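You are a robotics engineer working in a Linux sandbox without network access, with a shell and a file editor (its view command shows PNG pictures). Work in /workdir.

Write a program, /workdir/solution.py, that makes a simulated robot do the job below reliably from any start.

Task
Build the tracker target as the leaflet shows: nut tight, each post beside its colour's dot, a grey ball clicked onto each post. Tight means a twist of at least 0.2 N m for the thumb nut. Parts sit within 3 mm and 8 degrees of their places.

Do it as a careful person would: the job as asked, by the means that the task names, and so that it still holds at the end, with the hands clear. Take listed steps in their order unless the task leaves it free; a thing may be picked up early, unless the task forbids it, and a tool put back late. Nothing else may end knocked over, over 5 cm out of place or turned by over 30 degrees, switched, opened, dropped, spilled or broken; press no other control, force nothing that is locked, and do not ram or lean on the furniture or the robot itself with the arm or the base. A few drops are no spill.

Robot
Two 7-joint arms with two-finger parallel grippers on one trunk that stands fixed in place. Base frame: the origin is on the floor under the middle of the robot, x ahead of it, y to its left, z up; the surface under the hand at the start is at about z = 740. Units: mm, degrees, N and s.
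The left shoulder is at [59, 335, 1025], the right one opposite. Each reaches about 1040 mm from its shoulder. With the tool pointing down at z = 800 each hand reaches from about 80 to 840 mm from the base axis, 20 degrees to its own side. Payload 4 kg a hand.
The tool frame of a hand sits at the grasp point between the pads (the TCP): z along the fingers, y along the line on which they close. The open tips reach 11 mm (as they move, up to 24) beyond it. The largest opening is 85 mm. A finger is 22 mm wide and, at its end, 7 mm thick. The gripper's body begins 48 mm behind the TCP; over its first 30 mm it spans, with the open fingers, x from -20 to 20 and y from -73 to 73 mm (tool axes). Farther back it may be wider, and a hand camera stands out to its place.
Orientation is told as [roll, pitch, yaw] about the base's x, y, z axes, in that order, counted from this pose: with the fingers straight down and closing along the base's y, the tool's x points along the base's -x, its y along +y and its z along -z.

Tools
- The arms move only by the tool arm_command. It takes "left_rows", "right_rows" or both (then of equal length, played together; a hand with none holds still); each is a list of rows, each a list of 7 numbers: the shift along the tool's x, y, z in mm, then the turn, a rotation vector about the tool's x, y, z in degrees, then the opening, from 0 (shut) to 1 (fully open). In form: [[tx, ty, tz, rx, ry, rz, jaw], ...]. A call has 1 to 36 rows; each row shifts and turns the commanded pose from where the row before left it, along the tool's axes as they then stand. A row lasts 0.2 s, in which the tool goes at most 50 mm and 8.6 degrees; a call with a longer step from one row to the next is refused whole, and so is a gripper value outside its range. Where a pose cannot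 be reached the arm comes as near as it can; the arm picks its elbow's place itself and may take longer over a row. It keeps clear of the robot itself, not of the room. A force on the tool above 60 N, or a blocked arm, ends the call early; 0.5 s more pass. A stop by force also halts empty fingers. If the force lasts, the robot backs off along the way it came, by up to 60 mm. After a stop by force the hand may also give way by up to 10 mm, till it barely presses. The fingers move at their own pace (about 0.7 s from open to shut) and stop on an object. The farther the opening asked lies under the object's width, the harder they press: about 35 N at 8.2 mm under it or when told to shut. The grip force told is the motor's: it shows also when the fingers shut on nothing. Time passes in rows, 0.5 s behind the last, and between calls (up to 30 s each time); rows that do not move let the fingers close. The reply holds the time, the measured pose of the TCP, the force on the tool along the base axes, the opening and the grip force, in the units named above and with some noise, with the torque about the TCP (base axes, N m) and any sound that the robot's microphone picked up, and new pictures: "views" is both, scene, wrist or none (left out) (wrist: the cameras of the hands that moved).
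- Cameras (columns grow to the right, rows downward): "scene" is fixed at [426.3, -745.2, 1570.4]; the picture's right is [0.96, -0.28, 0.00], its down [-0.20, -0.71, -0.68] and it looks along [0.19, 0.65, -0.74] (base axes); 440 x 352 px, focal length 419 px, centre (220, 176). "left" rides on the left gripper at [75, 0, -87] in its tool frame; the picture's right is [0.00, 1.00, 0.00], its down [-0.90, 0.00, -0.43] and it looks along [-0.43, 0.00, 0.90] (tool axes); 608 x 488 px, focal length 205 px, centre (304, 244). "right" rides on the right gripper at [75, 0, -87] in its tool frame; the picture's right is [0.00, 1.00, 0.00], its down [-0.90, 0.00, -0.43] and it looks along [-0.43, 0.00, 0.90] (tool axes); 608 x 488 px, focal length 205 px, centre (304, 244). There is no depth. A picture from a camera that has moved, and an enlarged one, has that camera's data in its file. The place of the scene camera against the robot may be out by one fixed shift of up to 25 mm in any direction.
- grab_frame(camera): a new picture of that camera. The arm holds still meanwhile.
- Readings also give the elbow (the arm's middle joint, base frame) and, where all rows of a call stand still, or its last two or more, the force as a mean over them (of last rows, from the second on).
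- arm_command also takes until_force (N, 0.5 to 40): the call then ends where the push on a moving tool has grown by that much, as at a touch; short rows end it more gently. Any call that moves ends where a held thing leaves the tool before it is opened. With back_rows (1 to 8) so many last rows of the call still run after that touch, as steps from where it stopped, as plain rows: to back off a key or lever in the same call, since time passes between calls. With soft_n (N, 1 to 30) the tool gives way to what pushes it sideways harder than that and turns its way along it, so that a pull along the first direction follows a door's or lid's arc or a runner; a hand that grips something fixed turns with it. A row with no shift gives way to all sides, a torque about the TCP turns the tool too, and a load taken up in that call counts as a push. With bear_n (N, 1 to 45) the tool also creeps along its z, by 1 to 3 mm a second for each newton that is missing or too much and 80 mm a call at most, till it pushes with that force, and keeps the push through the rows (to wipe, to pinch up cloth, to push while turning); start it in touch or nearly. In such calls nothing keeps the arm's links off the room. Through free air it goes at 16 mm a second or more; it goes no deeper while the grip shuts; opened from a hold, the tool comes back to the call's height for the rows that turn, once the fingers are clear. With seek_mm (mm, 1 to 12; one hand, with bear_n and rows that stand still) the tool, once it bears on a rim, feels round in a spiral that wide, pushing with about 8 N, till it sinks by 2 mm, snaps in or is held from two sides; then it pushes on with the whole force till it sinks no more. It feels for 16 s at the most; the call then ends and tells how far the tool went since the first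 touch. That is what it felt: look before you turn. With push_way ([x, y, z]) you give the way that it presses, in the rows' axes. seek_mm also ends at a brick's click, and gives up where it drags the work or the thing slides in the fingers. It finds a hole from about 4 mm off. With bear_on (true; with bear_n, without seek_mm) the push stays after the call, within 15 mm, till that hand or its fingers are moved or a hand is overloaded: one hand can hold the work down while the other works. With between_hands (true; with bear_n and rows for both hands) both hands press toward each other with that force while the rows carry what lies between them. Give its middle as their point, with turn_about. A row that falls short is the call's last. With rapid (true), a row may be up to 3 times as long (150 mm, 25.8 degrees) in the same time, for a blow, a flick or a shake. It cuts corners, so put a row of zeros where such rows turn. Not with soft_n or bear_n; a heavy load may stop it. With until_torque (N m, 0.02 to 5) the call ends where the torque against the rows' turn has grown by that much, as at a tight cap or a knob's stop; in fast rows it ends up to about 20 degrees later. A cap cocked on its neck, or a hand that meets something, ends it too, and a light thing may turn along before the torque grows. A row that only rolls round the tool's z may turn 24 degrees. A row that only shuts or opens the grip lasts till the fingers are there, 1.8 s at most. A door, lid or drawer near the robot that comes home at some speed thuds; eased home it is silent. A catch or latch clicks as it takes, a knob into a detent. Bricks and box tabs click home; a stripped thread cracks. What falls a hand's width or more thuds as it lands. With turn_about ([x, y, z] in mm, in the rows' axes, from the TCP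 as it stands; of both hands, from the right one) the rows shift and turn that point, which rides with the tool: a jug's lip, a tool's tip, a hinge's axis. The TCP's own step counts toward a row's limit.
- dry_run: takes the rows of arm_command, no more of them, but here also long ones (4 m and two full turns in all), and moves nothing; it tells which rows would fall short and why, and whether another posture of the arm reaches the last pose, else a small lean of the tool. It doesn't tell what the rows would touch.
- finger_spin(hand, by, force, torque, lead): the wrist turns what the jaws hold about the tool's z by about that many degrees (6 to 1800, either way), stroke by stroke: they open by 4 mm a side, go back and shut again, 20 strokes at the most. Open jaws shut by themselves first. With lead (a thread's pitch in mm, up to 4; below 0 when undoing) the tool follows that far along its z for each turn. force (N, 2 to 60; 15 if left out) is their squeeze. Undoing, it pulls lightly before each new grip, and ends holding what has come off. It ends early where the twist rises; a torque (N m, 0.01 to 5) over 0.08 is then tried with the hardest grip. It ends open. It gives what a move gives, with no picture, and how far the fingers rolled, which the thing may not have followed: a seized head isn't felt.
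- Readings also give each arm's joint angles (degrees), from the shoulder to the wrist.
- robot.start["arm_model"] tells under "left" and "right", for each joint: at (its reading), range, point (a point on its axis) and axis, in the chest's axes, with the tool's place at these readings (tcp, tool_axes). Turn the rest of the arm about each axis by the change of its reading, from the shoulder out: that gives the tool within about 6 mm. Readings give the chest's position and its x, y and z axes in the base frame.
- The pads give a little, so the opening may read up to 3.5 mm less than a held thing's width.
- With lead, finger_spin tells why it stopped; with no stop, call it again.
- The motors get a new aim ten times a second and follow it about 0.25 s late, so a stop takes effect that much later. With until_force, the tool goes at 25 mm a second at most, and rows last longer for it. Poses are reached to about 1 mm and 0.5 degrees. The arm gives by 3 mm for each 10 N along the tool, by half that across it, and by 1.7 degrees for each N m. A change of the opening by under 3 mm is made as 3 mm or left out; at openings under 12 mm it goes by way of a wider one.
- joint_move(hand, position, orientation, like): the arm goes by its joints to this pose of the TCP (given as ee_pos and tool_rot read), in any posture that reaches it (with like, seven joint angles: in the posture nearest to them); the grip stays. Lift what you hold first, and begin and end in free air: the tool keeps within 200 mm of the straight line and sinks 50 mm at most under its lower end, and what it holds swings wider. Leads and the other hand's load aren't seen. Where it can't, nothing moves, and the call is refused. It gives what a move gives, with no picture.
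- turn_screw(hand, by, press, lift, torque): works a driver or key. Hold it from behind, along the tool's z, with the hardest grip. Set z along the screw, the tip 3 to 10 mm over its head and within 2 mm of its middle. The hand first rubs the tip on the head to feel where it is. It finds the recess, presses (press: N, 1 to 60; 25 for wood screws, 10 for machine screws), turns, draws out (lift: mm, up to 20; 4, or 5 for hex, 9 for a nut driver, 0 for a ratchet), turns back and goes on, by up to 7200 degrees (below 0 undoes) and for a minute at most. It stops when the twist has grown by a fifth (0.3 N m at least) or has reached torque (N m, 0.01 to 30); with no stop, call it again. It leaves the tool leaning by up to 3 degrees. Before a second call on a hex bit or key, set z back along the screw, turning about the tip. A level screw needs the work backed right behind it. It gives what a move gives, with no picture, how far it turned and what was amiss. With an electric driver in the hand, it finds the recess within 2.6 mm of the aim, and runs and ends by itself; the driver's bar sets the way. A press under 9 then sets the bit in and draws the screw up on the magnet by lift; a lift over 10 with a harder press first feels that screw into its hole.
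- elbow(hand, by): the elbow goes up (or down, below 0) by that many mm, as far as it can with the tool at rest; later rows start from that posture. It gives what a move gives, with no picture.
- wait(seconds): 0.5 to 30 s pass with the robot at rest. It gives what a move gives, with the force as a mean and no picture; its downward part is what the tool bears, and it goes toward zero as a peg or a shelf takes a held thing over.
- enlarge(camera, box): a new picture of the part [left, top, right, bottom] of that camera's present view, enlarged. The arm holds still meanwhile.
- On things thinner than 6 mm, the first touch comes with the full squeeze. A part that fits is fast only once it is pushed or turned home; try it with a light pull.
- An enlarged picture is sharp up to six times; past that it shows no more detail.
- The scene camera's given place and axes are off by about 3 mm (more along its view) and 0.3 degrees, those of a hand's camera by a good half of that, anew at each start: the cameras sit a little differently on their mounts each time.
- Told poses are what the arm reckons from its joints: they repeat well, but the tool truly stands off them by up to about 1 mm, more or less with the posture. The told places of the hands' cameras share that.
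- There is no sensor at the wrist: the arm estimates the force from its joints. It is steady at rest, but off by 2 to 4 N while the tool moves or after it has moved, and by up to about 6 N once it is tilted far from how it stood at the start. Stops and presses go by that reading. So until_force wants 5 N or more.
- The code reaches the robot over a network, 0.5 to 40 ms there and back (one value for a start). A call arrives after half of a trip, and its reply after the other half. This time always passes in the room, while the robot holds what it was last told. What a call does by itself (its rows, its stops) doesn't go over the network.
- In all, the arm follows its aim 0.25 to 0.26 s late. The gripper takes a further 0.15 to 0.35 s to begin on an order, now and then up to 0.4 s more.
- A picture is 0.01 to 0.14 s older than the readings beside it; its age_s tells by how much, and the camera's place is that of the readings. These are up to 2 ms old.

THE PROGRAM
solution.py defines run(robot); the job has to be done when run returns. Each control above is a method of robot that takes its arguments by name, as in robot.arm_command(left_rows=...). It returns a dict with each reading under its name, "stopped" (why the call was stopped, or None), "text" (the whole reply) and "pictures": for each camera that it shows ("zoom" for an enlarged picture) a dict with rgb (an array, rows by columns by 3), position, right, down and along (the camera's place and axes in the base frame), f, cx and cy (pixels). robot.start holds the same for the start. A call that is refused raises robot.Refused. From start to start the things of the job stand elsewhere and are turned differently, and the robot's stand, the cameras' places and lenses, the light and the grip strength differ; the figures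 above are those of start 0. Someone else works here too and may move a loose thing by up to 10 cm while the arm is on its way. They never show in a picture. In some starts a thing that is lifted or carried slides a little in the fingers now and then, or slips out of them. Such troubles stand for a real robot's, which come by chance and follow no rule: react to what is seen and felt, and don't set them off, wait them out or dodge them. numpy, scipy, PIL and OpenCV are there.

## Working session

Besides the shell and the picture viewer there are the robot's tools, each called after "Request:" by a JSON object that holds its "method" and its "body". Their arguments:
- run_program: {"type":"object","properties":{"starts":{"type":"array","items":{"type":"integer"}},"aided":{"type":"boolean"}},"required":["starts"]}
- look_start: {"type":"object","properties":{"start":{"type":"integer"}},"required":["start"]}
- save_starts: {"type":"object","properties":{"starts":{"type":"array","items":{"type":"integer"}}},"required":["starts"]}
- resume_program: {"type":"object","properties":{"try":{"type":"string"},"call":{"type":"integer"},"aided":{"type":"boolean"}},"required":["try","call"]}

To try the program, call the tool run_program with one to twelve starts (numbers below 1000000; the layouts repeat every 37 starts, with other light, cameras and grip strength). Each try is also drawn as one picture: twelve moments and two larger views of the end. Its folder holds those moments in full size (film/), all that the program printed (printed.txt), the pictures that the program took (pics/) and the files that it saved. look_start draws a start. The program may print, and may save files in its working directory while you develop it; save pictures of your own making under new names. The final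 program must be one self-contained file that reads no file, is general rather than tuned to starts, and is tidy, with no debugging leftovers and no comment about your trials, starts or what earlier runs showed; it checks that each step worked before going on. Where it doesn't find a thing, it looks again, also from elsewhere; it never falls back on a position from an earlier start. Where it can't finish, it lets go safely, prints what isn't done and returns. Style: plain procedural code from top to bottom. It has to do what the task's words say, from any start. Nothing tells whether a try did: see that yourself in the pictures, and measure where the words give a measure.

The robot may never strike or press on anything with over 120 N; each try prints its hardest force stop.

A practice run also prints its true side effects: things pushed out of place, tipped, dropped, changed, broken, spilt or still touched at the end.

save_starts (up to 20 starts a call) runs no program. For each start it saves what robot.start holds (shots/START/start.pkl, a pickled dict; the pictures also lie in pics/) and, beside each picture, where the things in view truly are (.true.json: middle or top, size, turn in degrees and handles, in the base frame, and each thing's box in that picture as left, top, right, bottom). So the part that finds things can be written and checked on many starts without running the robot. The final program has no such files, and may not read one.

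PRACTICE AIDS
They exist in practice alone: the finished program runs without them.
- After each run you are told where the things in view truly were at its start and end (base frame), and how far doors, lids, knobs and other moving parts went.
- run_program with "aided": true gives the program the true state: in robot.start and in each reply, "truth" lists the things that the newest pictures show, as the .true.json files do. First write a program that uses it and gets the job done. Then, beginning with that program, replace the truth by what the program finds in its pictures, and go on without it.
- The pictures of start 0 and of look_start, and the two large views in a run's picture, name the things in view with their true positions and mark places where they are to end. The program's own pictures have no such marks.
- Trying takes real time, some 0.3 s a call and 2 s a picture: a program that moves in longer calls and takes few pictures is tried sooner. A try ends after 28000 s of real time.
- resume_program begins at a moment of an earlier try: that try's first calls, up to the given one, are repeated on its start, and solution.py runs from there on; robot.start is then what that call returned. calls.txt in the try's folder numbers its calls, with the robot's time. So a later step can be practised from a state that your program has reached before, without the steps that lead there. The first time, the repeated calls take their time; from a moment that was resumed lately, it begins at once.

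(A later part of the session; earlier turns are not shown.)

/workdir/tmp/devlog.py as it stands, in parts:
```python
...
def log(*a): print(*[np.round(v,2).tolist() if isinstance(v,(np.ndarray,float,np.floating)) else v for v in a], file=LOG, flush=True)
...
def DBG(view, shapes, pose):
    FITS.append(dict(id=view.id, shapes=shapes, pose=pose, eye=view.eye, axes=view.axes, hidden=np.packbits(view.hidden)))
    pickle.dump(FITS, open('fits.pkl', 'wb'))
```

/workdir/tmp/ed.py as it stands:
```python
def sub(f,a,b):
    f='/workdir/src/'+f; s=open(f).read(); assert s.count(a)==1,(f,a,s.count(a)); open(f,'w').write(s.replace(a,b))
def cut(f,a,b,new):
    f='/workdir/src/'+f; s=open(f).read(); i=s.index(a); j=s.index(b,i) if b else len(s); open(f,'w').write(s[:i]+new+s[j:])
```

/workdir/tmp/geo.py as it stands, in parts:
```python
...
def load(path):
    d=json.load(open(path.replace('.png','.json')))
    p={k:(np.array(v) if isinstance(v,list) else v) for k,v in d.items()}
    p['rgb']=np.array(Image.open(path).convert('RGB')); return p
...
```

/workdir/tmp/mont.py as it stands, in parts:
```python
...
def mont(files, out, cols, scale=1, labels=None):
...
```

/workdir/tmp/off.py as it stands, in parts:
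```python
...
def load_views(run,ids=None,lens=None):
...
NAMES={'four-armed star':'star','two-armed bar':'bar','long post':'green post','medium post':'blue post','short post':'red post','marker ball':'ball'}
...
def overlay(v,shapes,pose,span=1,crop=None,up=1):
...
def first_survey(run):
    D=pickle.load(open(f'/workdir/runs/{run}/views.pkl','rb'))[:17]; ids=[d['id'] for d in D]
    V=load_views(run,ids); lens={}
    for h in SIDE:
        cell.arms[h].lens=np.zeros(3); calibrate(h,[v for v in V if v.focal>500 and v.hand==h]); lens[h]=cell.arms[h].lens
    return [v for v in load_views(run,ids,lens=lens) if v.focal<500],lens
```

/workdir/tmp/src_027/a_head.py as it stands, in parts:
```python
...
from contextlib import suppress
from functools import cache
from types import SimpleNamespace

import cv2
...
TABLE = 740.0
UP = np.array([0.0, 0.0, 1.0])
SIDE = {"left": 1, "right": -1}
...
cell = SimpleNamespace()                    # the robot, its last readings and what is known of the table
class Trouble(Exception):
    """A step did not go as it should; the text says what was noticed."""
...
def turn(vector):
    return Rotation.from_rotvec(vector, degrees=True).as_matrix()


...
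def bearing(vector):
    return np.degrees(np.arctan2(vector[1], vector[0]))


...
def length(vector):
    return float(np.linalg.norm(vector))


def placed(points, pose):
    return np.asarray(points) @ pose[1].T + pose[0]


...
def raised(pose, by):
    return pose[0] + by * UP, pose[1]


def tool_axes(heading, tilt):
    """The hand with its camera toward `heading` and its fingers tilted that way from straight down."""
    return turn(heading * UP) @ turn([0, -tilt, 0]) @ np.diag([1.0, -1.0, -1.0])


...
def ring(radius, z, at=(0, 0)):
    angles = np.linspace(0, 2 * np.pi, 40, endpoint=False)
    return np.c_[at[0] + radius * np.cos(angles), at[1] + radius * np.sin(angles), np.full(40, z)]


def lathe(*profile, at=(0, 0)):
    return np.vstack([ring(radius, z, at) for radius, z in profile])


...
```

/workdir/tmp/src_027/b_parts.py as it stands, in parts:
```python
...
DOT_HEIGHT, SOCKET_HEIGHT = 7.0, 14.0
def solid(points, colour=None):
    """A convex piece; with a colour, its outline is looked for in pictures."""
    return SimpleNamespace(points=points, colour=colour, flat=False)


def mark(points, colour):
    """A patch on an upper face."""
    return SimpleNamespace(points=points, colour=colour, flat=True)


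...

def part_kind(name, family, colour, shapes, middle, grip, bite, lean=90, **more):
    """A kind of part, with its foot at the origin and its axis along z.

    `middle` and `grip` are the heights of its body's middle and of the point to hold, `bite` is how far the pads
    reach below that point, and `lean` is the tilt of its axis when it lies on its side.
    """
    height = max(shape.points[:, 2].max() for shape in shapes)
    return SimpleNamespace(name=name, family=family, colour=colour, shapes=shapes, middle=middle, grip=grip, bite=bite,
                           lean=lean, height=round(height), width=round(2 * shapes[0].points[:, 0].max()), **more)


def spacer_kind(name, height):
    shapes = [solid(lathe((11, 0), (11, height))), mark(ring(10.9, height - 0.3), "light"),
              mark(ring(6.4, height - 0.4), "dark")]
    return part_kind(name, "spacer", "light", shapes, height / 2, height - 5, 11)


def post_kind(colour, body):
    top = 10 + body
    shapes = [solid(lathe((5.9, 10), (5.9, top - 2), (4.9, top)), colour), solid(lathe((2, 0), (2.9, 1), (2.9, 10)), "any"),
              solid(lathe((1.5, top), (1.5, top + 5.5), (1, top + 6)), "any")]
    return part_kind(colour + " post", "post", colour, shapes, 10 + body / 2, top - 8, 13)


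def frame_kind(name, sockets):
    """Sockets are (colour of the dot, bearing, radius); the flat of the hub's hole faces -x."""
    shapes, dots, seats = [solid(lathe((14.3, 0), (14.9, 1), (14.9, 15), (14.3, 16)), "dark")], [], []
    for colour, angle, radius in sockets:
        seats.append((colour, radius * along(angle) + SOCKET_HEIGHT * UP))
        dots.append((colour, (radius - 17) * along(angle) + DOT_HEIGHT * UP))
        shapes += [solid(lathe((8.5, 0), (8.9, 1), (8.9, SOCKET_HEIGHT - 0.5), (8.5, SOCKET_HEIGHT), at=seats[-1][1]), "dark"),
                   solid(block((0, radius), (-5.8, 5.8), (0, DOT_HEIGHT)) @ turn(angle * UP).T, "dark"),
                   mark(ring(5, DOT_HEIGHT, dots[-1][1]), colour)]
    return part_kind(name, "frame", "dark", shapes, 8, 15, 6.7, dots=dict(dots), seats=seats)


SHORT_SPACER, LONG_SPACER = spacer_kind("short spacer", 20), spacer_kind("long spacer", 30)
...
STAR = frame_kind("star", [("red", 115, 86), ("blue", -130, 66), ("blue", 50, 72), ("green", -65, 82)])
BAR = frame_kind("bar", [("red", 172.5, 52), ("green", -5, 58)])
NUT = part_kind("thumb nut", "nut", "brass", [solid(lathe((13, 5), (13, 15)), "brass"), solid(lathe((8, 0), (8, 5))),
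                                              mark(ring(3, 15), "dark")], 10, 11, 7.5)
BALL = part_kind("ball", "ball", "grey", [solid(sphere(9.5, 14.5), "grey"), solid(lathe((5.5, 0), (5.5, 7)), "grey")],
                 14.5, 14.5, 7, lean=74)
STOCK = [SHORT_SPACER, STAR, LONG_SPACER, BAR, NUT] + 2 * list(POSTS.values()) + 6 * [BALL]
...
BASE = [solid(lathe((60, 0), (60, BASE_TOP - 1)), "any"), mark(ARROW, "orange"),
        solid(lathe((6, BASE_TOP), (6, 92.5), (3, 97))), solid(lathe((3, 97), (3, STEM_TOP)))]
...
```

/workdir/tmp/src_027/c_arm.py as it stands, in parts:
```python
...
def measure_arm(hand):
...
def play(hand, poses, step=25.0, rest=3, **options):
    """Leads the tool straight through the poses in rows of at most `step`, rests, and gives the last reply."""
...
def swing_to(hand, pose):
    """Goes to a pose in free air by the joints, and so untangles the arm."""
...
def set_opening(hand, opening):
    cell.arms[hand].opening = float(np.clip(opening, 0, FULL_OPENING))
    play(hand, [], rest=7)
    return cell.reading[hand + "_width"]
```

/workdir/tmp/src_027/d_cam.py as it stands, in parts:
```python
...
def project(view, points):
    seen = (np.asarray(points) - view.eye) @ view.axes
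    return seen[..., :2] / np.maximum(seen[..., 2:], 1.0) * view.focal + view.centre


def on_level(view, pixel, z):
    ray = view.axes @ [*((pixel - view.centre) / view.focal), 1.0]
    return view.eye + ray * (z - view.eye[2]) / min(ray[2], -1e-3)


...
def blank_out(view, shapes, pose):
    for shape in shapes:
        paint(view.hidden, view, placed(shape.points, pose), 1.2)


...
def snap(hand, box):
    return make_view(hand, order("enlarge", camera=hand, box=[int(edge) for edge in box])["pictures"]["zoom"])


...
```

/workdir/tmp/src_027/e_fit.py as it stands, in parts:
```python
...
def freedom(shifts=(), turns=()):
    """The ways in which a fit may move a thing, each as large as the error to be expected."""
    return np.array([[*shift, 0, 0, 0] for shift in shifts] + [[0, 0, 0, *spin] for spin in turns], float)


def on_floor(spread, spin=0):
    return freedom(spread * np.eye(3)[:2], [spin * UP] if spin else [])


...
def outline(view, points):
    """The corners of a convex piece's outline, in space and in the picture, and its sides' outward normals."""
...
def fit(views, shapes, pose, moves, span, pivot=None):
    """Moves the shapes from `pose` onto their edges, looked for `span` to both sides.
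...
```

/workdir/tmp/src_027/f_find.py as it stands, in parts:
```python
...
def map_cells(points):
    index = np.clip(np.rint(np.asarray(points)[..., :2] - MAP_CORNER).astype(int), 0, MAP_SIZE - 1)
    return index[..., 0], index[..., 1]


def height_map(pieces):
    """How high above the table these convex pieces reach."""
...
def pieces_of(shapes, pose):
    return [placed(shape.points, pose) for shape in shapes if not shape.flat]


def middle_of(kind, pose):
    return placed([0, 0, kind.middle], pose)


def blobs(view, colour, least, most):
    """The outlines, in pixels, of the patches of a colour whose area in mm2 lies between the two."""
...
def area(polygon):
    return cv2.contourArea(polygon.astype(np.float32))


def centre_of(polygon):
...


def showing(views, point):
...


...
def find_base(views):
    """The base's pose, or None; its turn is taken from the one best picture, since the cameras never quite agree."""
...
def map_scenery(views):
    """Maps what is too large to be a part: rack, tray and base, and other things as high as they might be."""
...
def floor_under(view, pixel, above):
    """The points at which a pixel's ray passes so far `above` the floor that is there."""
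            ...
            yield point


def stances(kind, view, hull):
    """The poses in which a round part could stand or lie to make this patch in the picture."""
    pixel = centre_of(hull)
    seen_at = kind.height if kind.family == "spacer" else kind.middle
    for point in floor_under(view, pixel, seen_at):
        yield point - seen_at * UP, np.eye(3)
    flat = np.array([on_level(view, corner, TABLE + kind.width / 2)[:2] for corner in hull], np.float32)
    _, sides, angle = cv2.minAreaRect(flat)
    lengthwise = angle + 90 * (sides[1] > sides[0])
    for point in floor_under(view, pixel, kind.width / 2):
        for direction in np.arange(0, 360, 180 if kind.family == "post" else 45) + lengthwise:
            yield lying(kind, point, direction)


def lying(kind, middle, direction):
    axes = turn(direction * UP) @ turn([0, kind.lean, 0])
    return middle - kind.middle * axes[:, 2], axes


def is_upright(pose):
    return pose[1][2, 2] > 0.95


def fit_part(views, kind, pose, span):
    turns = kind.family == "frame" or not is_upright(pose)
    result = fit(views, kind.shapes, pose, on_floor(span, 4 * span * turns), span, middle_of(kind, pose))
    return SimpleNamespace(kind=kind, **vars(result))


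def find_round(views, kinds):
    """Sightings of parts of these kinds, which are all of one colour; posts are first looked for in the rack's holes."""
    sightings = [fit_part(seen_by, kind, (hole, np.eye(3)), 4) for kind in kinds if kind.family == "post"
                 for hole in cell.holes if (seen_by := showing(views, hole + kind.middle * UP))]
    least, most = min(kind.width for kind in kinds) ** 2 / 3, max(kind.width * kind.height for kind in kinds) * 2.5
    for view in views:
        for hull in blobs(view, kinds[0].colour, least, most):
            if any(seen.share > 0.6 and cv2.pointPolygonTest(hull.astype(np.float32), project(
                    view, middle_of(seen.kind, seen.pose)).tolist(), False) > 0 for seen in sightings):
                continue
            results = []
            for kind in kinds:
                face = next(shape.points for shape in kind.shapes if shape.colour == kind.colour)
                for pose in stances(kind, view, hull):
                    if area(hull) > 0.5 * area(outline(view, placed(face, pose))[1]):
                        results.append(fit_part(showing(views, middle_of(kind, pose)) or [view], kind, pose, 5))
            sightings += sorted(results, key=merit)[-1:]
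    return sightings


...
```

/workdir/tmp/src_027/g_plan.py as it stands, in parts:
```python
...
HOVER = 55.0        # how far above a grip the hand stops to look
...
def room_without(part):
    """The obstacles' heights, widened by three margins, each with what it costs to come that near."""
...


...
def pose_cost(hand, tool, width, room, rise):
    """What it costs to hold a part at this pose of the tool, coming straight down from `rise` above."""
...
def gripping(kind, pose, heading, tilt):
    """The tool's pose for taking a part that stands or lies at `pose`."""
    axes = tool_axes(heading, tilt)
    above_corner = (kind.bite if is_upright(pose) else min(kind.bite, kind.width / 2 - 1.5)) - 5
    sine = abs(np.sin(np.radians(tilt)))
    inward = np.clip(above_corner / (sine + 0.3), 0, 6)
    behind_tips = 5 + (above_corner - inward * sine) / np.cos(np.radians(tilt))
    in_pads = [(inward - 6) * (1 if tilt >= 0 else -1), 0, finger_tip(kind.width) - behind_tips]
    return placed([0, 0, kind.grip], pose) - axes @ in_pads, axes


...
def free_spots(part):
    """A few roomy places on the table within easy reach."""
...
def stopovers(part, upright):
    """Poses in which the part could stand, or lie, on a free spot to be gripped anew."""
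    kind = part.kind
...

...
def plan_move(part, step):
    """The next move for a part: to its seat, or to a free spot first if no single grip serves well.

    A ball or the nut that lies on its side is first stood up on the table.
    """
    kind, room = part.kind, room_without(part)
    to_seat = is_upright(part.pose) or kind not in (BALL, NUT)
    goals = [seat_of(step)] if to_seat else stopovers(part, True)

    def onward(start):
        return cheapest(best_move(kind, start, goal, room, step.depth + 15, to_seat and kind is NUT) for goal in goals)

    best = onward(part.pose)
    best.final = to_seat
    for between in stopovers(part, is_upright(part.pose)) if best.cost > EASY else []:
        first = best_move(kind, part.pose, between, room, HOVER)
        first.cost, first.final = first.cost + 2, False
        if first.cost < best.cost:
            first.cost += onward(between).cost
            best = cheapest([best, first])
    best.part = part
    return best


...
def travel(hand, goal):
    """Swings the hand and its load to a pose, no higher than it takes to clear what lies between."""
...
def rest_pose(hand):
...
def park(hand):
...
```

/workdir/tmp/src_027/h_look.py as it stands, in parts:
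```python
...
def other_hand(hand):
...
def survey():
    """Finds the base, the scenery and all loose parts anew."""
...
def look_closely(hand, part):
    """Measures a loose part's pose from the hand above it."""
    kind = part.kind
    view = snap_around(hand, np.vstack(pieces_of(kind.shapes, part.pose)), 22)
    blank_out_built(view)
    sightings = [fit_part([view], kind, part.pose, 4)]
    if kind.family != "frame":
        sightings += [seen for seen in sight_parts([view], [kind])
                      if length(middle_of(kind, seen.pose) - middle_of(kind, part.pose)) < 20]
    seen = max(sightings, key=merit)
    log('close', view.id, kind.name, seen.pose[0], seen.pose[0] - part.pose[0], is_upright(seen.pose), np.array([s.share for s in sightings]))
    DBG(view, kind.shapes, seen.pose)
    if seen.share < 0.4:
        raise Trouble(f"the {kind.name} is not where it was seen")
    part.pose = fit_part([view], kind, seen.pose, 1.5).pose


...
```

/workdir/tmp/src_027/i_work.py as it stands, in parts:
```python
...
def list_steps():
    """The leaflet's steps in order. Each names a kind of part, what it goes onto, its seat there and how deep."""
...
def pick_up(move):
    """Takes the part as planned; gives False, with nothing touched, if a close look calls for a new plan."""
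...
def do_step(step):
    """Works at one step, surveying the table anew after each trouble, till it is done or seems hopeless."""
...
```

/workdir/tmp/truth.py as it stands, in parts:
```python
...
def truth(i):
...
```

```bash
cd /workdir; cat > tmp/e28.py <<'E'
exec(open('/workdir/tmp/ed.py').read())
sub('a_head.py','from functools import cache\n','from functools import cache\nfrom itertools import combinations, product\n')
cut('b_parts.py','def part_kind(','def post_kind(','''def part_kind(name, family, colours, shapes, middle, grip, bite, lean=90, side_shapes=None, **more):
    """A kind of part, with its foot at the origin and its axis along z; it is looked for in patches of `colours`.

    `middle` and `grip` are the heights of its body's middle and of the point to hold, `bite` is how far the pads
    reach below that point. On its side, its axis is tilted by `lean` and it looks like `side_shapes`.
    """
    return SimpleNamespace(
        name=name, family=family, colours=colours, shapes=shapes, side_shapes=side_shapes or shapes, middle=middle,
        grip=grip, bite=bite, lean=lean, height=round(max(shape.points[:, 2].max() for shape in shapes)),
        width=round(2 * shapes[0].points[:, 0].max()), **more)


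def spacer_kind(name, height):
    tube = lathe((11, 0), (11, height))
    shapes = [solid(tube), mark(ring(10.9, height - 0.3), "light"), mark(ring(6.4, height - 0.4), "dark")]
    return part_kind(name, "spacer", ["light", "grey"], shapes, height / 2, height - 5, 11, side_shapes=[solid(tube, "grey")])


''')
sub('b_parts.py','"post", colour, shapes','"post", [colour], shapes')
sub('b_parts.py','"frame", "dark", shapes','"frame", [], shapes')
sub('b_parts.py','''NUT = part_kind("thumb nut", "nut", "brass", [solid(lathe((13, 5), (13, 15)), "brass"), solid(lathe((8, 0), (8, 5))),
                                              mark(ring(3, 15), "dark")], 10, 11, 7.5)''','''NUT = part_kind("thumb nut", "nut", ["brass"], [solid(lathe((13, 5), (13, 15)), "brass"), solid(lathe((8, 0), (8, 5))),
                                                mark(ring(3, 15), "dark")], 10, 11, 7.5)''')
sub('b_parts.py','"ball", "ball", "grey", [','"ball", "ball", ["grey"], [')
cut('f_find.py','def stances(',None,'''def stances(kind, view, hull):
    """The poses in which a round part could stand or lie to make this patch in the picture."""
    pixel = centre_of(hull)
    seen_at = kind.height if kind.family == "spacer" else kind.middle
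    for point in floor_under(view, pixel, seen_at):
        yield point - seen_at * UP, np.eye(3)
    flat = np.array([on_level(view, corner, TABLE + kind.width / 2)[:2] for corner in hull], np.float32)
    _, sides, angle = cv2.minAreaRect(flat)
    directions = (angle + 90 * (sides[1] > sides[0]) + np.arange(0, 360, 180 if kind.family == "post" else 45)) % 360
    for point in floor_under(view, pixel, kind.width / 2):
        for direction in directions[(kind.family != "spacer") | (abs(directions - 180) <= 90)]:
            yield lying(kind, point, direction)


def lying(kind, middle, direction, slope=0):
    axes = turn(direction * UP) @ turn([0, kind.lean - slope, 0])
    return middle - kind.middle * axes[:, 2], axes


def is_upright(pose):
    return pose[1][2, 2] > 0.8


def is_propped(kind, pose):
    """Whether a part neither stands nor lies level."""
    return min(abs(pose[1][2, 2] - np.cos(np.radians([0, kind.lean])))) > 1e-9


def shapes_of(kind, pose):
    return kind.shapes if is_upright(pose) else kind.side_shapes


def fit_part(views, kind, pose, span):
    """Fits a part along its floor; one that is propped up may also rise and tip."""
    keyed = kind.family == "frame"
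    moves = on_floor(span, 4 * span * (keyed or not is_upright(pose)))
    if is_propped(kind, pose):
        moves = np.vstack([moves, freedom([span * UP], 2 * span * pose[1].T[1 - keyed:2])])
    result = fit(showing(views, middle_of(kind, pose)) or views, shapes_of(kind, pose), pose, moves, span,
                 middle_of(kind, pose))
    return SimpleNamespace(kind=kind, **vars(result))


def merit(sighting):
    """How well a sighting fits, with credit for being level, for standing upright and for sitting in a hole."""
    in_hole = any(length(sighting.pose[0] - hole) < 5 for hole in cell.holes)
    return sighting.share + is_upright(sighting.pose) * (0.05 + 0.15 * in_hole) - 0.12 * is_propped(sighting.kind, sighting.pose)


def find_round(views, kinds, colour):
    """Sightings of parts of these kinds in patches of a colour; posts are first looked for in the rack's holes."""
    sightings = [fit_part(views, kind, (hole, np.eye(3)), 4) for kind in kinds if kind.family == "post"
                 for hole in cell.holes if showing(views, hole + kind.middle * UP)]
    least, most = min(kind.width for kind in kinds) ** 2 / 3, max(kind.width * kind.height for kind in kinds) * 2.5
    for view in views:
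        for hull in blobs(view, colour, least, most):
            if any(seen.share > 0.6 and cv2.pointPolygonTest(hull.astype(np.float32), project(
                    view, middle_of(seen.kind, seen.pose)).tolist(), False) > 0 for seen in sightings):
                continue
            results = [fit_part(views, kind, pose, 5) for kind in kinds for pose in stances(kind, view, hull)
                       if any(shape.colour == colour and area(hull) > 0.5 * area(outline(view, placed(shape.points, pose))[1])
                              for shape in shapes_of(kind, pose)[:2 if kind.family == "spacer" else 1])]
            for seen in sorted(results, key=merit)[-1:]:
                sightings.append(seen)
                if seen.kind.family == "post" and not is_upright(seen.pose):
                    middle, direction = middle_of(seen.kind, seen.pose), bearing(seen.pose[1][:, 2])
                    sightings += [fit_part(views, seen.kind, lying(seen.kind, middle, direction, slope), 5) for slope in (12, -12)]
    return sightings


def dots_of(views, colour):
    """Where dots of a colour may be: on a level floor, or else where the rays from two pictures cross."""
    patches = [(view, centre_of(hull)) for view in views for hull in blobs(view, colour, 15, 140)]
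    level = [point for view, pixel in patches for point in floor_under(view, pixel, DOT_HEIGHT)]
    crossings = []
    for (a, ray_a), (b, ray_b) in combinations([(view.eye, on_level(view, pixel, TABLE) - view.eye) for view, pixel in patches], 2):
        shares = np.linalg.lstsq(np.column_stack([ray_a, -ray_b]), b - a)[0]
        ends = a + shares[0] * ray_a, b + shares[1] * ray_b
        if length(ends[0] - ends[1]) < 4 and 0.7 < shares[0] < 1 and all(length(ends[0] - other) > 6 for other in crossings):
            crossings.append(np.mean(ends, axis=0))
    return level, crossings


def find_frames(views, kinds):
    """Sightings of the star and the bar, by their red and green dots."""
    sightings = []
    for kind, reds, greens, rolls in [(kind, *dots) for kind in kinds for dots in zip(
            dots_of(views, "red"), dots_of(views, "green"), ([0], [0, 12, -12, 24, -24]))]:
        between = kind.dots["green"] - kind.dots["red"]
        for red, green, roll in product(reds, greens, rolls):
            slope = np.degrees(np.arctan2(green[2] - red[2], length((green - red)[:2]))) if len(rolls) > 1 else 0
            axes = turn(bearing(green - red) * UP) @ turn([0, -slope, 0]) @ turn([roll, 0, 0]) @ turn(-bearing(between) * UP)
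            pose = red - axes @ kind.dots["red"], axes
            if is_upright(pose) and length(placed(kind.dots["green"], pose) - green) < 7 and not any(
                    seen.share > 0.7 and length(seen.pose[0] - pose[0]) < 12 for seen in sightings):
                sightings.append(fit_part(views, kind, pose, 4))
    return sightings


def sight_parts(views, kinds):
    """All parts of these kinds that the pictures show, the clearest first."""
    kinds = list({kind.name: kind for kind in kinds}.values())
    sightings = find_frames(views, [kind for kind in kinds if kind.family == "frame"])
    for colour in dict.fromkeys(colour for kind in kinds for colour in kind.colours):
        sightings += find_round(views, [kind for kind in kinds if colour in kind.colours], colour)
    distinct = []
    for seen in sorted(sightings, key=merit, reverse=True):
        taken = height_map([piece for other in distinct for piece in pieces_of(other.kind.shapes, other.pose)])
        if seen.share > 0.3 and not taken[map_cells(middle_of(seen.kind, seen.pose))]:
            distinct.append(seen)
    return distinct


''')
sub('g_plan.py','''    axes = tool_axes(heading, tilt)
    above''','''    axes = pose[1] @ tool_axes(heading - bearing(pose[1][:, 0]), tilt) if is_upright(pose) else tool_axes(heading, tilt)
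    above''')
sub('g_plan.py','''    A ball or the nut that lies on its side is first stood up on the table.''','''    Whatever lies on its side, but for a post, is first stood up on the table.''')
sub('g_plan.py','is_upright(part.pose) or kind not in (BALL, NUT)','is_upright(part.pose) or kind.family == "post"')
sub('h_look.py','DBG(view, kind.shapes, seen.pose)','DBG(view, shapes_of(kind, seen.pose), seen.pose)')
E
python tmp/e28.py; tail -c 50 src/f_find.py | od -c | tail -3
cat > tmp/t_drop.py <<'E'
exec(open('/workdir/tmp/off.py').read())
import time
_log=log; log=lambda *a:None
def last_truth(run):
    T=pickle.load(open(f'/workdir/runs/{run}/truth.pkl','rb')); last={}
    for k in sorted(T):
        for t in T[k]:
            if any(n in t['name'] for n in ('star','bar','spacer','nut')): last[NAMES.get(t['name'],t['name'])]=t
    return last
def second(run):
    V,lens=first_survey(run); cell.base=find_base(V)
    D=pickle.load(open(f'/workdir/runs/{run}/views.pkl','rb'))[-19:-4]
    V=load_views(run,[d['id'] for d in D]); map_scenery(V)
    for v in V: blank_out(v,BASE[1:],cell.base)
    return V
if __name__=='__main__':
  for run in sys.argv[1:]:
    V=second(run); t0=time.time(); S=sight_parts(V,STOCK); T=last_truth(run); _log(run,time.time()-t0,len(V))
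    for s in S:
        if s.kind.name in T:
            t=T[s.kind.name]; _log('  ',s.kind.name,s.share,s.hits,placed([0,0,s.kind.height/2],s.pose).round(),np.degrees(np.arccos(min(1,s.pose[1][2,2]))),'true',t['centre'],t['tilt'])
    _log('  ',[(s.kind.name[:4],round(float(s.share),2)) for s in S if s.kind.name not in T])
E
python tmp/t_drop.py 027_start4 027_start6 027_start10 027_start24
```

```text
0000040   r   e   t   u   r   n       d   i   s   t   i   n   c   t  \n
0000060  \n  \n
0000062
027_start4 8.97 15
   long spacer 0.93 63.15 [444.0, 35.0, 755.0] 0.0 true [443.0, 34.0, 755.0] 0
   bar 0.9 289.06 [485.0, -290.0, 748.0] 0.0 true [483.0, -294.0, 748.0] 0
   thumb nut 0.8 86.45 [553.0, -126.0, 753.0] 90.0 true [552.0, -127.0, 752.0] 90
   star 0.87 609.74 [502.0, 47.0, 767.0] 1.58 true [503.0, 48.0, 766.0] 1
   [('gree', 0.87), ('blue', 0.87), ('blue', 0.87), ('ball', 0.95), ('gree', 0.8), ('red ', 0.93), ('ball', 0.92), ('ball', 0.92), ('red ', 0.89), ('ball', 0.85), ('ball', 0.85), ('ball', 0.82), ('ball', 0.5), ('ball', 0.46), ('ball', 0.42), ('ball', 0.42), ('ball', 0.41)]
027_start6 12.8 15
   long spacer 0.94 52.48 [317.0, 539.0, 755.0] 0.0 true [318.0, 540.0, 755.0] 180
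   short spacer 0.92 71.86 [456.0, 225.0, 750.0] 0.0 true [457.0, 225.0, 750.0] 0
   thumb nut 0.81 79.66 [566.0, -221.0, 753.0] 90.0 true [566.0, -221.0, 752.0] 90
   star 0.71 643.5 [598.0, -4.0, 759.0] 9.71 true [600.0, -3.0, 760.0] 10
   bar 0.58 285.09 [605.0, -341.0, 755.0] 7.03 true [603.0, -342.0, 756.0] 8
   [('blue', 0.88), ('blue', 0.85), ('gree', 0.84), ('gree', 0.81), ('ball', 0.95), ('ball', 0.93), ('ball', 0.88), ('ball', 0.85), ('red ', 0.85), ('red ', 0.85), ('ball', 0.83), ('ball', 0.81), ('ball', 0.49), ('ball', 0.34)]
027_start10 7.22 15
   short spacer 0.95 74.31 [454.0, 19.0, 750.0] 0.0 true [455.0, 19.0, 750.0] 180
   long spacer 0.79 119.83 [527.0, -199.0, 751.0] 90.0 true [528.0, -199.0, 750.0] 90
   thumb nut 0.75 61.88 [517.0, -88.0, 753.0] 90.0 true [514.0, -90.0, 752.0] 90
   star 0.74 644.77 [550.0, -103.0, 760.0] 10.5 true [551.0, -102.0, 760.0] 10
   bar 0.66 193.46 [556.0, -430.0, 756.0] 12.25 true [553.0, -432.0, 755.0] 7
   [('blue', 0.89), ('blue', 0.88), ('gree', 0.82), ('gree', 0.81), ('ball', 0.95), ('ball', 0.95), ('ball', 0.93), ('ball', 0.92), ('ball', 0.92), ('ball', 0.92), ('red ', 0.9), ('red ', 0.85)]
027_start24 7.19 15
   star 0.9 657.08 [498.0, 51.0, 767.0] 12.61 true [497.0, 50.0, 768.0] 13
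   thumb nut 0.64 51.58 [712.0, 28.0, 753.0] 90.0 true [713.0, 25.0, 747.0] 0
   short spacer 0.34 42.99 [601.0, 322.0, 765.0] 90.0 true [492.0, 40.0, 750.0] 180
   [('ball', 0.96), ('ball', 0.94), ('ball', 0.91), ('blue', 0.76), ('ball', 0.88), ('blue', 0.71), ('ball', 0.85), ('gree', 0.68), ('ball', 0.81), ('red ', 0.79), ('gree', 0.63), ('red ', 0.78), ('ball', 0.62), ('ball', 0.44), ('ball', 0.44), ('ball', 0.38)]
```

```bash
cd /workdir; cat > tmp/t_d2.py <<'E'
__name__='x'; exec(open('/workdir/tmp/t_drop.py').read())
V=second('027_start24'); ims=[];lab=[]
for K,pose in ((NUT,(np.array([713,25,740.]),np.eye(3))),(LONG_SPACER,lying(LONG_SPACER,np.array([577,-151,751.]),195))):
    s=fit_part(V,K,pose,5); _log(K.name,s.share,s.hits,s.pose[0],cell.floor[map_cells(pose[0])],cell.table[map_cells(pose[0])])
    for v in showing(V,pose[0]):
        ims.append(overlay(v,shapes_of(K,s.pose),s.pose,1,crop=220,up=4)); lab.append(f'{v.id} {fit_part([v],K,s.pose,2).share:.2f}')
mont(ims,'/workdir/tmp/a.png',6,1,lab)
E
python tmp/t_d2.py
```

```text
thumb nut 0.94 144.71 [711.72, 27.55, 740.0] 0 1
long spacer 0.66 91.19 [591.0, -145.62, 751.0] 0 1
```

View /workdir/tmp/a.png

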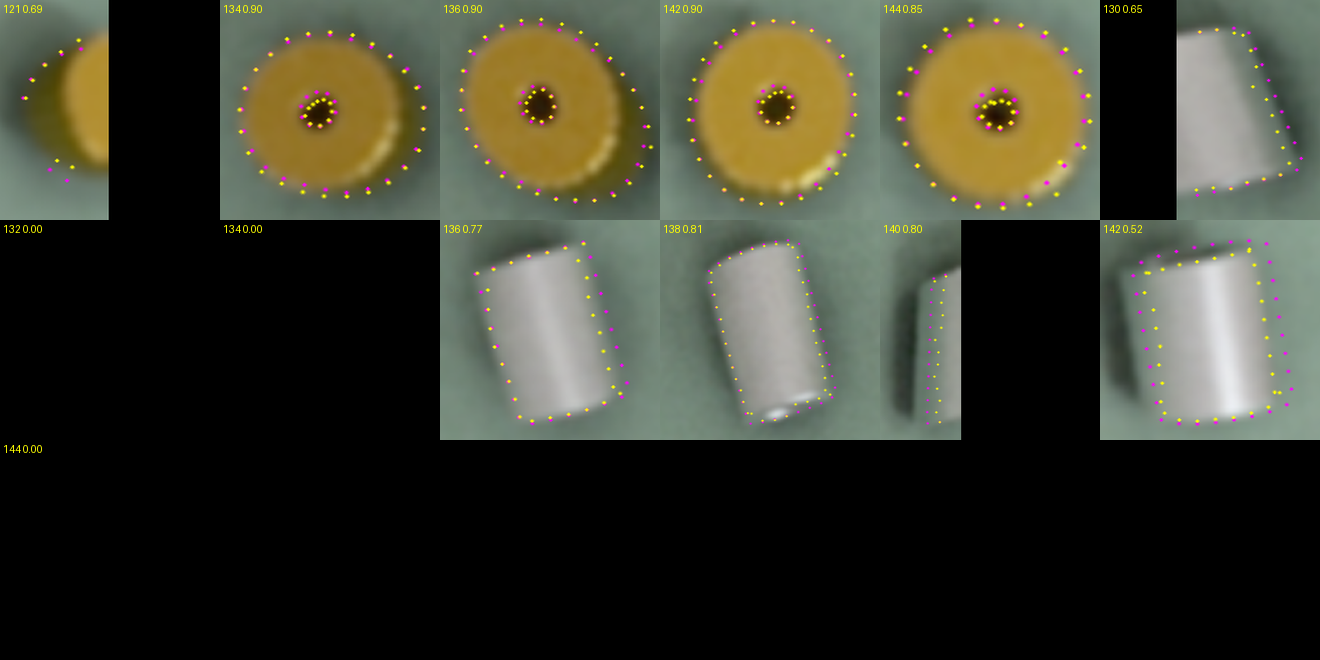

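```bash
cd /workdir; cat > tmp/e29.py <<'E'
exec(open('/workdir/tmp/ed.py').read())
sub('f_find.py','if any(seen.share > 0.6 and cv2','if any(seen.share > 0.8 and cv2')
sub('b_parts.py','''    tube = lathe((11, 0), (11, height))
    shapes = [solid(tube), mark(ring(10.9, height - 0.3), "light"), mark(ring(6.4, height - 0.4), "dark")]
    return part_kind(name, "spacer", ["light", "grey"], shapes, height / 2, height - 5, 11, side_shapes=[solid(tube, "grey")])
''','''    shapes = [solid(lathe((11, 0), (11, height))), mark(ring(10.9, height - 0.3), "light"),
              mark(ring(6.4, height - 0.4), "dark")]
    return part_kind(name, "spacer", ["light", "grey"], shapes, height / 2, height - 5, 11,
                     side_shapes=[solid(lathe((10, 0.3), (10, height - 0.3)), "grey")])
''')
sub('f_find.py','''            results = [fit_part(views, kind, pose, 5) for kind in kinds for pose in stances(kind, view, hull)
                       if any(shape.colour == colour and area(hull) > 0.5 * area(outline(view, placed(shape.points, pose))[1])
                              for shape in shapes_of(kind, pose)[:2 if kind.family == "spacer" else 1])]
''','''            results = []
            for kind in kinds:
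                for pose in stances(kind, view, hull):
                    faces = [placed(shape.points, pose) for shape in shapes_of(kind, pose) if shape.colour == colour]
                    if faces and area(hull) > 0.5 * area(outline(view, faces[0])[1]):
                        results.append(fit_part(views, kind, pose, 5))
''')
E
python tmp/e29.py; python tmp/t_drop.py 027_start10 027_start24 & (ls -d runs/025* | cut -d/ -f2 | xargs python tmp/t_survey2.py > tmp/o1.txt); wait; cat tmp/o1.txt
```

```text
027_start10 5.76 15
   short spacer 0.95 74.31 [454.0, 19.0, 750.0] 0.0 true [455.0, 19.0, 750.0] 180
   long spacer 0.81 117.6 [527.0, -199.0, 751.0] 90.0 true [528.0, -199.0, 750.0] 90
   thumb nut 0.77 63.53 [516.0, -88.0, 753.0] 90.0 true [514.0, -90.0, 752.0] 90
   star 0.74 644.77 [550.0, -103.0, 760.0] 10.5 true [551.0, -102.0, 760.0] 10
   bar 0.66 193.46 [556.0, -430.0, 756.0] 12.25 true [553.0, -432.0, 755.0] 7
   [('blue', 0.89), ('blue', 0.88), ('gree', 0.82), ('gree', 0.81), ('ball', 0.95), ('ball', 0.95), ('ball', 0.93), ('ball', 0.92), ('ball', 0.92), ('ball', 0.92), ('red ', 0.9), ('red ', 0.85)]
027_start24 8.45 15
   thumb nut 0.94 144.72 [712.0, 28.0, 748.0] 0.0 true [713.0, 25.0, 747.0] 0
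   star 0.9 657.08 [498.0, 51.0, 767.0] 12.61 true [497.0, 50.0, 768.0] 13
   long spacer 0.82 107.38 [576.0, -149.0, 751.0] 90.0 true [577.0, -151.0, 750.0] 90
   long spacer 0.4 58.32 [602.0, 325.0, 765.0] 90.0 true [577.0, -151.0, 750.0] 90
   [('ball', 0.96), ('ball', 0.94), ('ball', 0.91), ('blue', 0.76), ('ball', 0.88), ('blue', 0.71), ('ball', 0.85), ('gree', 0.68), ('ball', 0.81), ('red ', 0.8), ('gree', 0.63), ('red ', 0.78), ('ball', 0.44), ('ball', 0.44), ('ball', 0.38)]
025_start38 17 holes [1.05, 1.17, 1.61, 1.0] ball min 0.93  MISSED []
025_start40 17 holes [0.87, 0.67, 0.67, 1.74] ball min 0.83  MISSED []
025_start41 17 holes [1.9, 1.57, 0.7, 1.36] ball min 0.77  MISSED []
025_start43 18 holes [1.22, 0.55, 0.89, 0.87] ball min 0.69  MISSED []
025_start48 17 holes [1.91, 1.79, 1.89, 1.79] ball min 0.9  MISSED []
025_start53 17 holes [1.65, 1.84, 1.09, 3.21] ball min 0.79  MISSED []
```

```bash
cd /workdir; tail -32 runs/026_start43/solution.py; ls tmp/*.py | tr '\n' ' '; for r in 4 6 10 24; do grep -n -A1 "DROPPED star" runs/027_start$r/log.txt | cut -c1-60; tail -1 runs/027_start$r/calls.txt | cut -c1-100; done
```

```text
import numpy as np
def run(robot):
    H='right'; out=open('log.txt','w')
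    def note(tag,r):
        t=robot.grab_frame(camera=H)['truth']
        y=lambda n:[x['yaw'] for x in t if n in x['name']]
        print(tag,'rot',r[H+'_tool_rot'][2],'w',r[H+'_width'],r[H+'_grasp_force'],'T',r[H+'_wrist_torque'][2],'nut',y('nut'),'bar',y('bar'),'star',y('star'),(r['stopped'] or '')[:40],file=out,flush=True)
    def roll(deg,op,step=3,rest=3,**k):
        n=int(np.ceil(abs(deg)/step))
        return robot.arm_command(right_rows=[[0,0,0,0,0,deg/max(n,1),op/85]]*n+[[0,0,0,0,0,0,op/85]]*rest,**k)
    def spin(t):
        r=robot.finger_spin(hand=H,by=1500 if t==.2 else 150,force=15,torque=t,lead=.75); note(f'spin{t}',r); return r
    def recentre(r,to):
        j=r[H+'_joint angles'][6]; return roll(j-to,38,8)
    r=spin(.2)
    r=recentre(r,45); note('back',r)
    note('shut',roll(0,0,rest=7))
    for i in range(10): r=roll(9,0); note('on',r)
    r=roll(0,38,rest=7); note('open',r)
    for t in (.25,.3,.3):
        r=spin(t)
    r=recentre(r,-45); note('back',r)
    note('shut',roll(0,0,rest=7))
    for i in range(16): r=roll(-6,0); note('off',r)
tmp/bundle.py tmp/cfg.py tmp/devlog.py tmp/dims.py tmp/drop1.py tmp/e28.py tmp/e29.py tmp/ed.py tmp/geo.py tmp/grid.py tmp/lib0.py tmp/lib1.py tmp/mont.py tmp/off.py tmp/r1.py tmp/slides.py tmp/sol_012.py tmp/sol_025.py tmp/t.py tmp/t1.py tmp/t2.py tmp/t_balls.py tmp/t_d.py tmp/t_d2.py tmp/t_drop.py tmp/t_endon.py tmp/t_endon2.py tmp/t_endon3.py tmp/t_grip.py tmp/t_hold.py tmp/t_hold2.py tmp/t_hold3.py tmp/t_mem.py tmp/t_plan.py tmp/t_resurvey.py tmp/t_search.py tmp/t_stats.py tmp/t_survey.py tmp/t_survey2.py tmp/tr.py tmp/truth.py tmp/x1.py 78:DROPPED star [500.42, 46.23, 740.0]
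79-  98 arm_c l 221.1 [547.2, 328.8, 939.1] -4.9 2.2 F [1.4,
140 340.9 s grab_frame
90:DROPPED star [599.65, -4.11, 740.0]
91-  109 arm_c l 241.8 [595.2, 334.2, 938.6] -7.2 4.6 F [-0.
152 364.1 s grab_frame
86:DROPPED star [549.73, -104.59, 740.0]
87-  105 arm_c l 247.0 [608.4, 279.7, 938.3] -6.3 4.5 F [1.5
148 367.9 s grab_frame
94:DROPPED star [498.9, 47.07, 740.0]
95-  113 arm_c l 270.4 [545.7, 328.9, 938.0] -0.9 2.5 F [0.3
156 390.1 s grab_frame
```

```bash
cd /workdir; cat > tmp/e30.py <<'E'
exec(open('/workdir/tmp/ed.py').read())
sub('f_find.py','''        yield point - seen_at * UP, np.eye(3)
''','''        yield point - seen_at * UP, np.eye(3)
        if kind is NUT:
            yield point + (kind.height - seen_at) * UP, turn([0, 180, 0])
''')
sub('f_find.py','''def is_propped(kind, pose):
    """Whether a part neither stands nor lies level."""
    return min(abs(pose[1][2, 2] - np.cos(np.radians([0, kind.lean])))) > 1e-9
''','''def is_upside_down(pose):
    return pose[1][2, 2] < -0.8


def is_propped(kind, pose):
    """Whether a part neither stands nor lies level."""
    return min(abs(pose[1][2, 2] - np.cos(np.radians([0, kind.lean, 180])))) > 1e-9
''')
sub('g_plan.py','''    above_corner = (kind.bite if is_upright(pose) else min(kind.bite, kind.width / 2 - 1.5)) - 5
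''','''    over_floor = kind.grip if is_upright(pose) else kind.height - kind.grip if is_upside_down(pose) else kind.width / 2
    above_corner = min(kind.bite, over_floor - 1.5) - 5
''')
sub('g_plan.py','''    Whatever lies on its side, but for a post, is first stood up on the table.''','''    What lies on its side, but for a post, is first stood up on the table; what is upside down is first laid there.''')
sub('g_plan.py','else stopovers(part, True)','else stopovers(part, not is_upside_down(part.pose))')
E
python tmp/e30.py
cat > tmp/drop_lib.py <<'E'

def begin(robot):
    cell.robot, cell.reading = robot, robot.start
    cell.arms = {hand: measure_arm(hand) for hand in SIDE}
    cell.parts = [SimpleNamespace(kind=kind, pose=None, built=False) for kind in STOCK]
    cell.base, cell.floor, cell.surveys, cell.stale = None, None, 0, True
    for hand in SIDE: swing_to(hand, rest_pose(hand))
    survey()
def drop1(kind, where, tip, height, k=0, yaw=0):
    part = [p for p in cell.parts if p.kind is kind and p.pose and not p.built and is_upright(p.pose)][0]
    spot = np.array(where, float) if where is not None else free_spots(part)[k]
    hand = 'left' if part.pose[0][1] > 0 else 'right'
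    room = room_without(part)
    cands = [(pose_cost(hand, gripping(kind, part.pose, h, t), kind.width, room, HOVER) + abs(t - (50 if tip else 5)) / 20, h, t) for t in range(0, 55, 5)
             for h in (bearing(part.pose[1][:, 0]) + np.arange(22.5, 360, 45) if kind.family == 'frame' else range(-180, 180, 15))]
    c, h, t = min(cands)
    if not pick_up(SimpleNamespace(hand=hand, part=part, heading=h, tilt=t)): raise Trouble('replan')
    arm = cell.arms[hand]
    axes = tool_axes((bearing(spot - arm.shoulder) if kind.family != 'frame' else h) + yaw, t - tip)
    travel(hand, (spot + height * UP - axes @ middle_of(kind, arm.hold), axes))
    arm.load = None; set_opening(hand, 60); play(hand, [raised(arm.aim, 60)])
    cell.floor = np.maximum(cell.floor, height_map([placed(lathe((30, 0), (30, 20)), (spot, np.eye(3)))]))
    log('DROPPED', kind.name, spot)
def drop(*args, **kw):
    for _ in range(2):
        try: return drop1(*args, **kw)
        except Exception as e:
            log('FAILED', args[0].name, repr(e))
            for h, a in cell.arms.items():
                if a.load: a.load = None; set_opening(h, 60); return
            survey()
def wide():
    survey()
    for y in (-250, -100, 50, 200):
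        h = 'left' if y > 0 else 'right'; park(other_hand(h)); travel(h, (np.array([480, y, 900.]), tool_axes(0, 5))); snap(h, (64, 30, 544, 415))
E
cat tmp/drop_lib.py > tmp/drop2.py; cat >> tmp/drop2.py <<'E'
def run(robot):
    begin(robot)
    b = cell.base[0]
    drop(SHORT_SPACER, None, 75, 35); drop(LONG_SPACER, None, 75, 35, 2); drop(NUT, None, 65, 60, 2)
    drop(BAR, b + [-60, -290, 0], 0, 45); drop(STAR, b + [-75, 40, 0], 0, 50)
    survey()
    for step in list_steps()[:5]:
        if not do_step(step): print('failed', step.name); break
    for hand in SIDE: park(hand)
E
tmp/mk.sh tmp/drop2.py
```

```text
1521 solution.py
```

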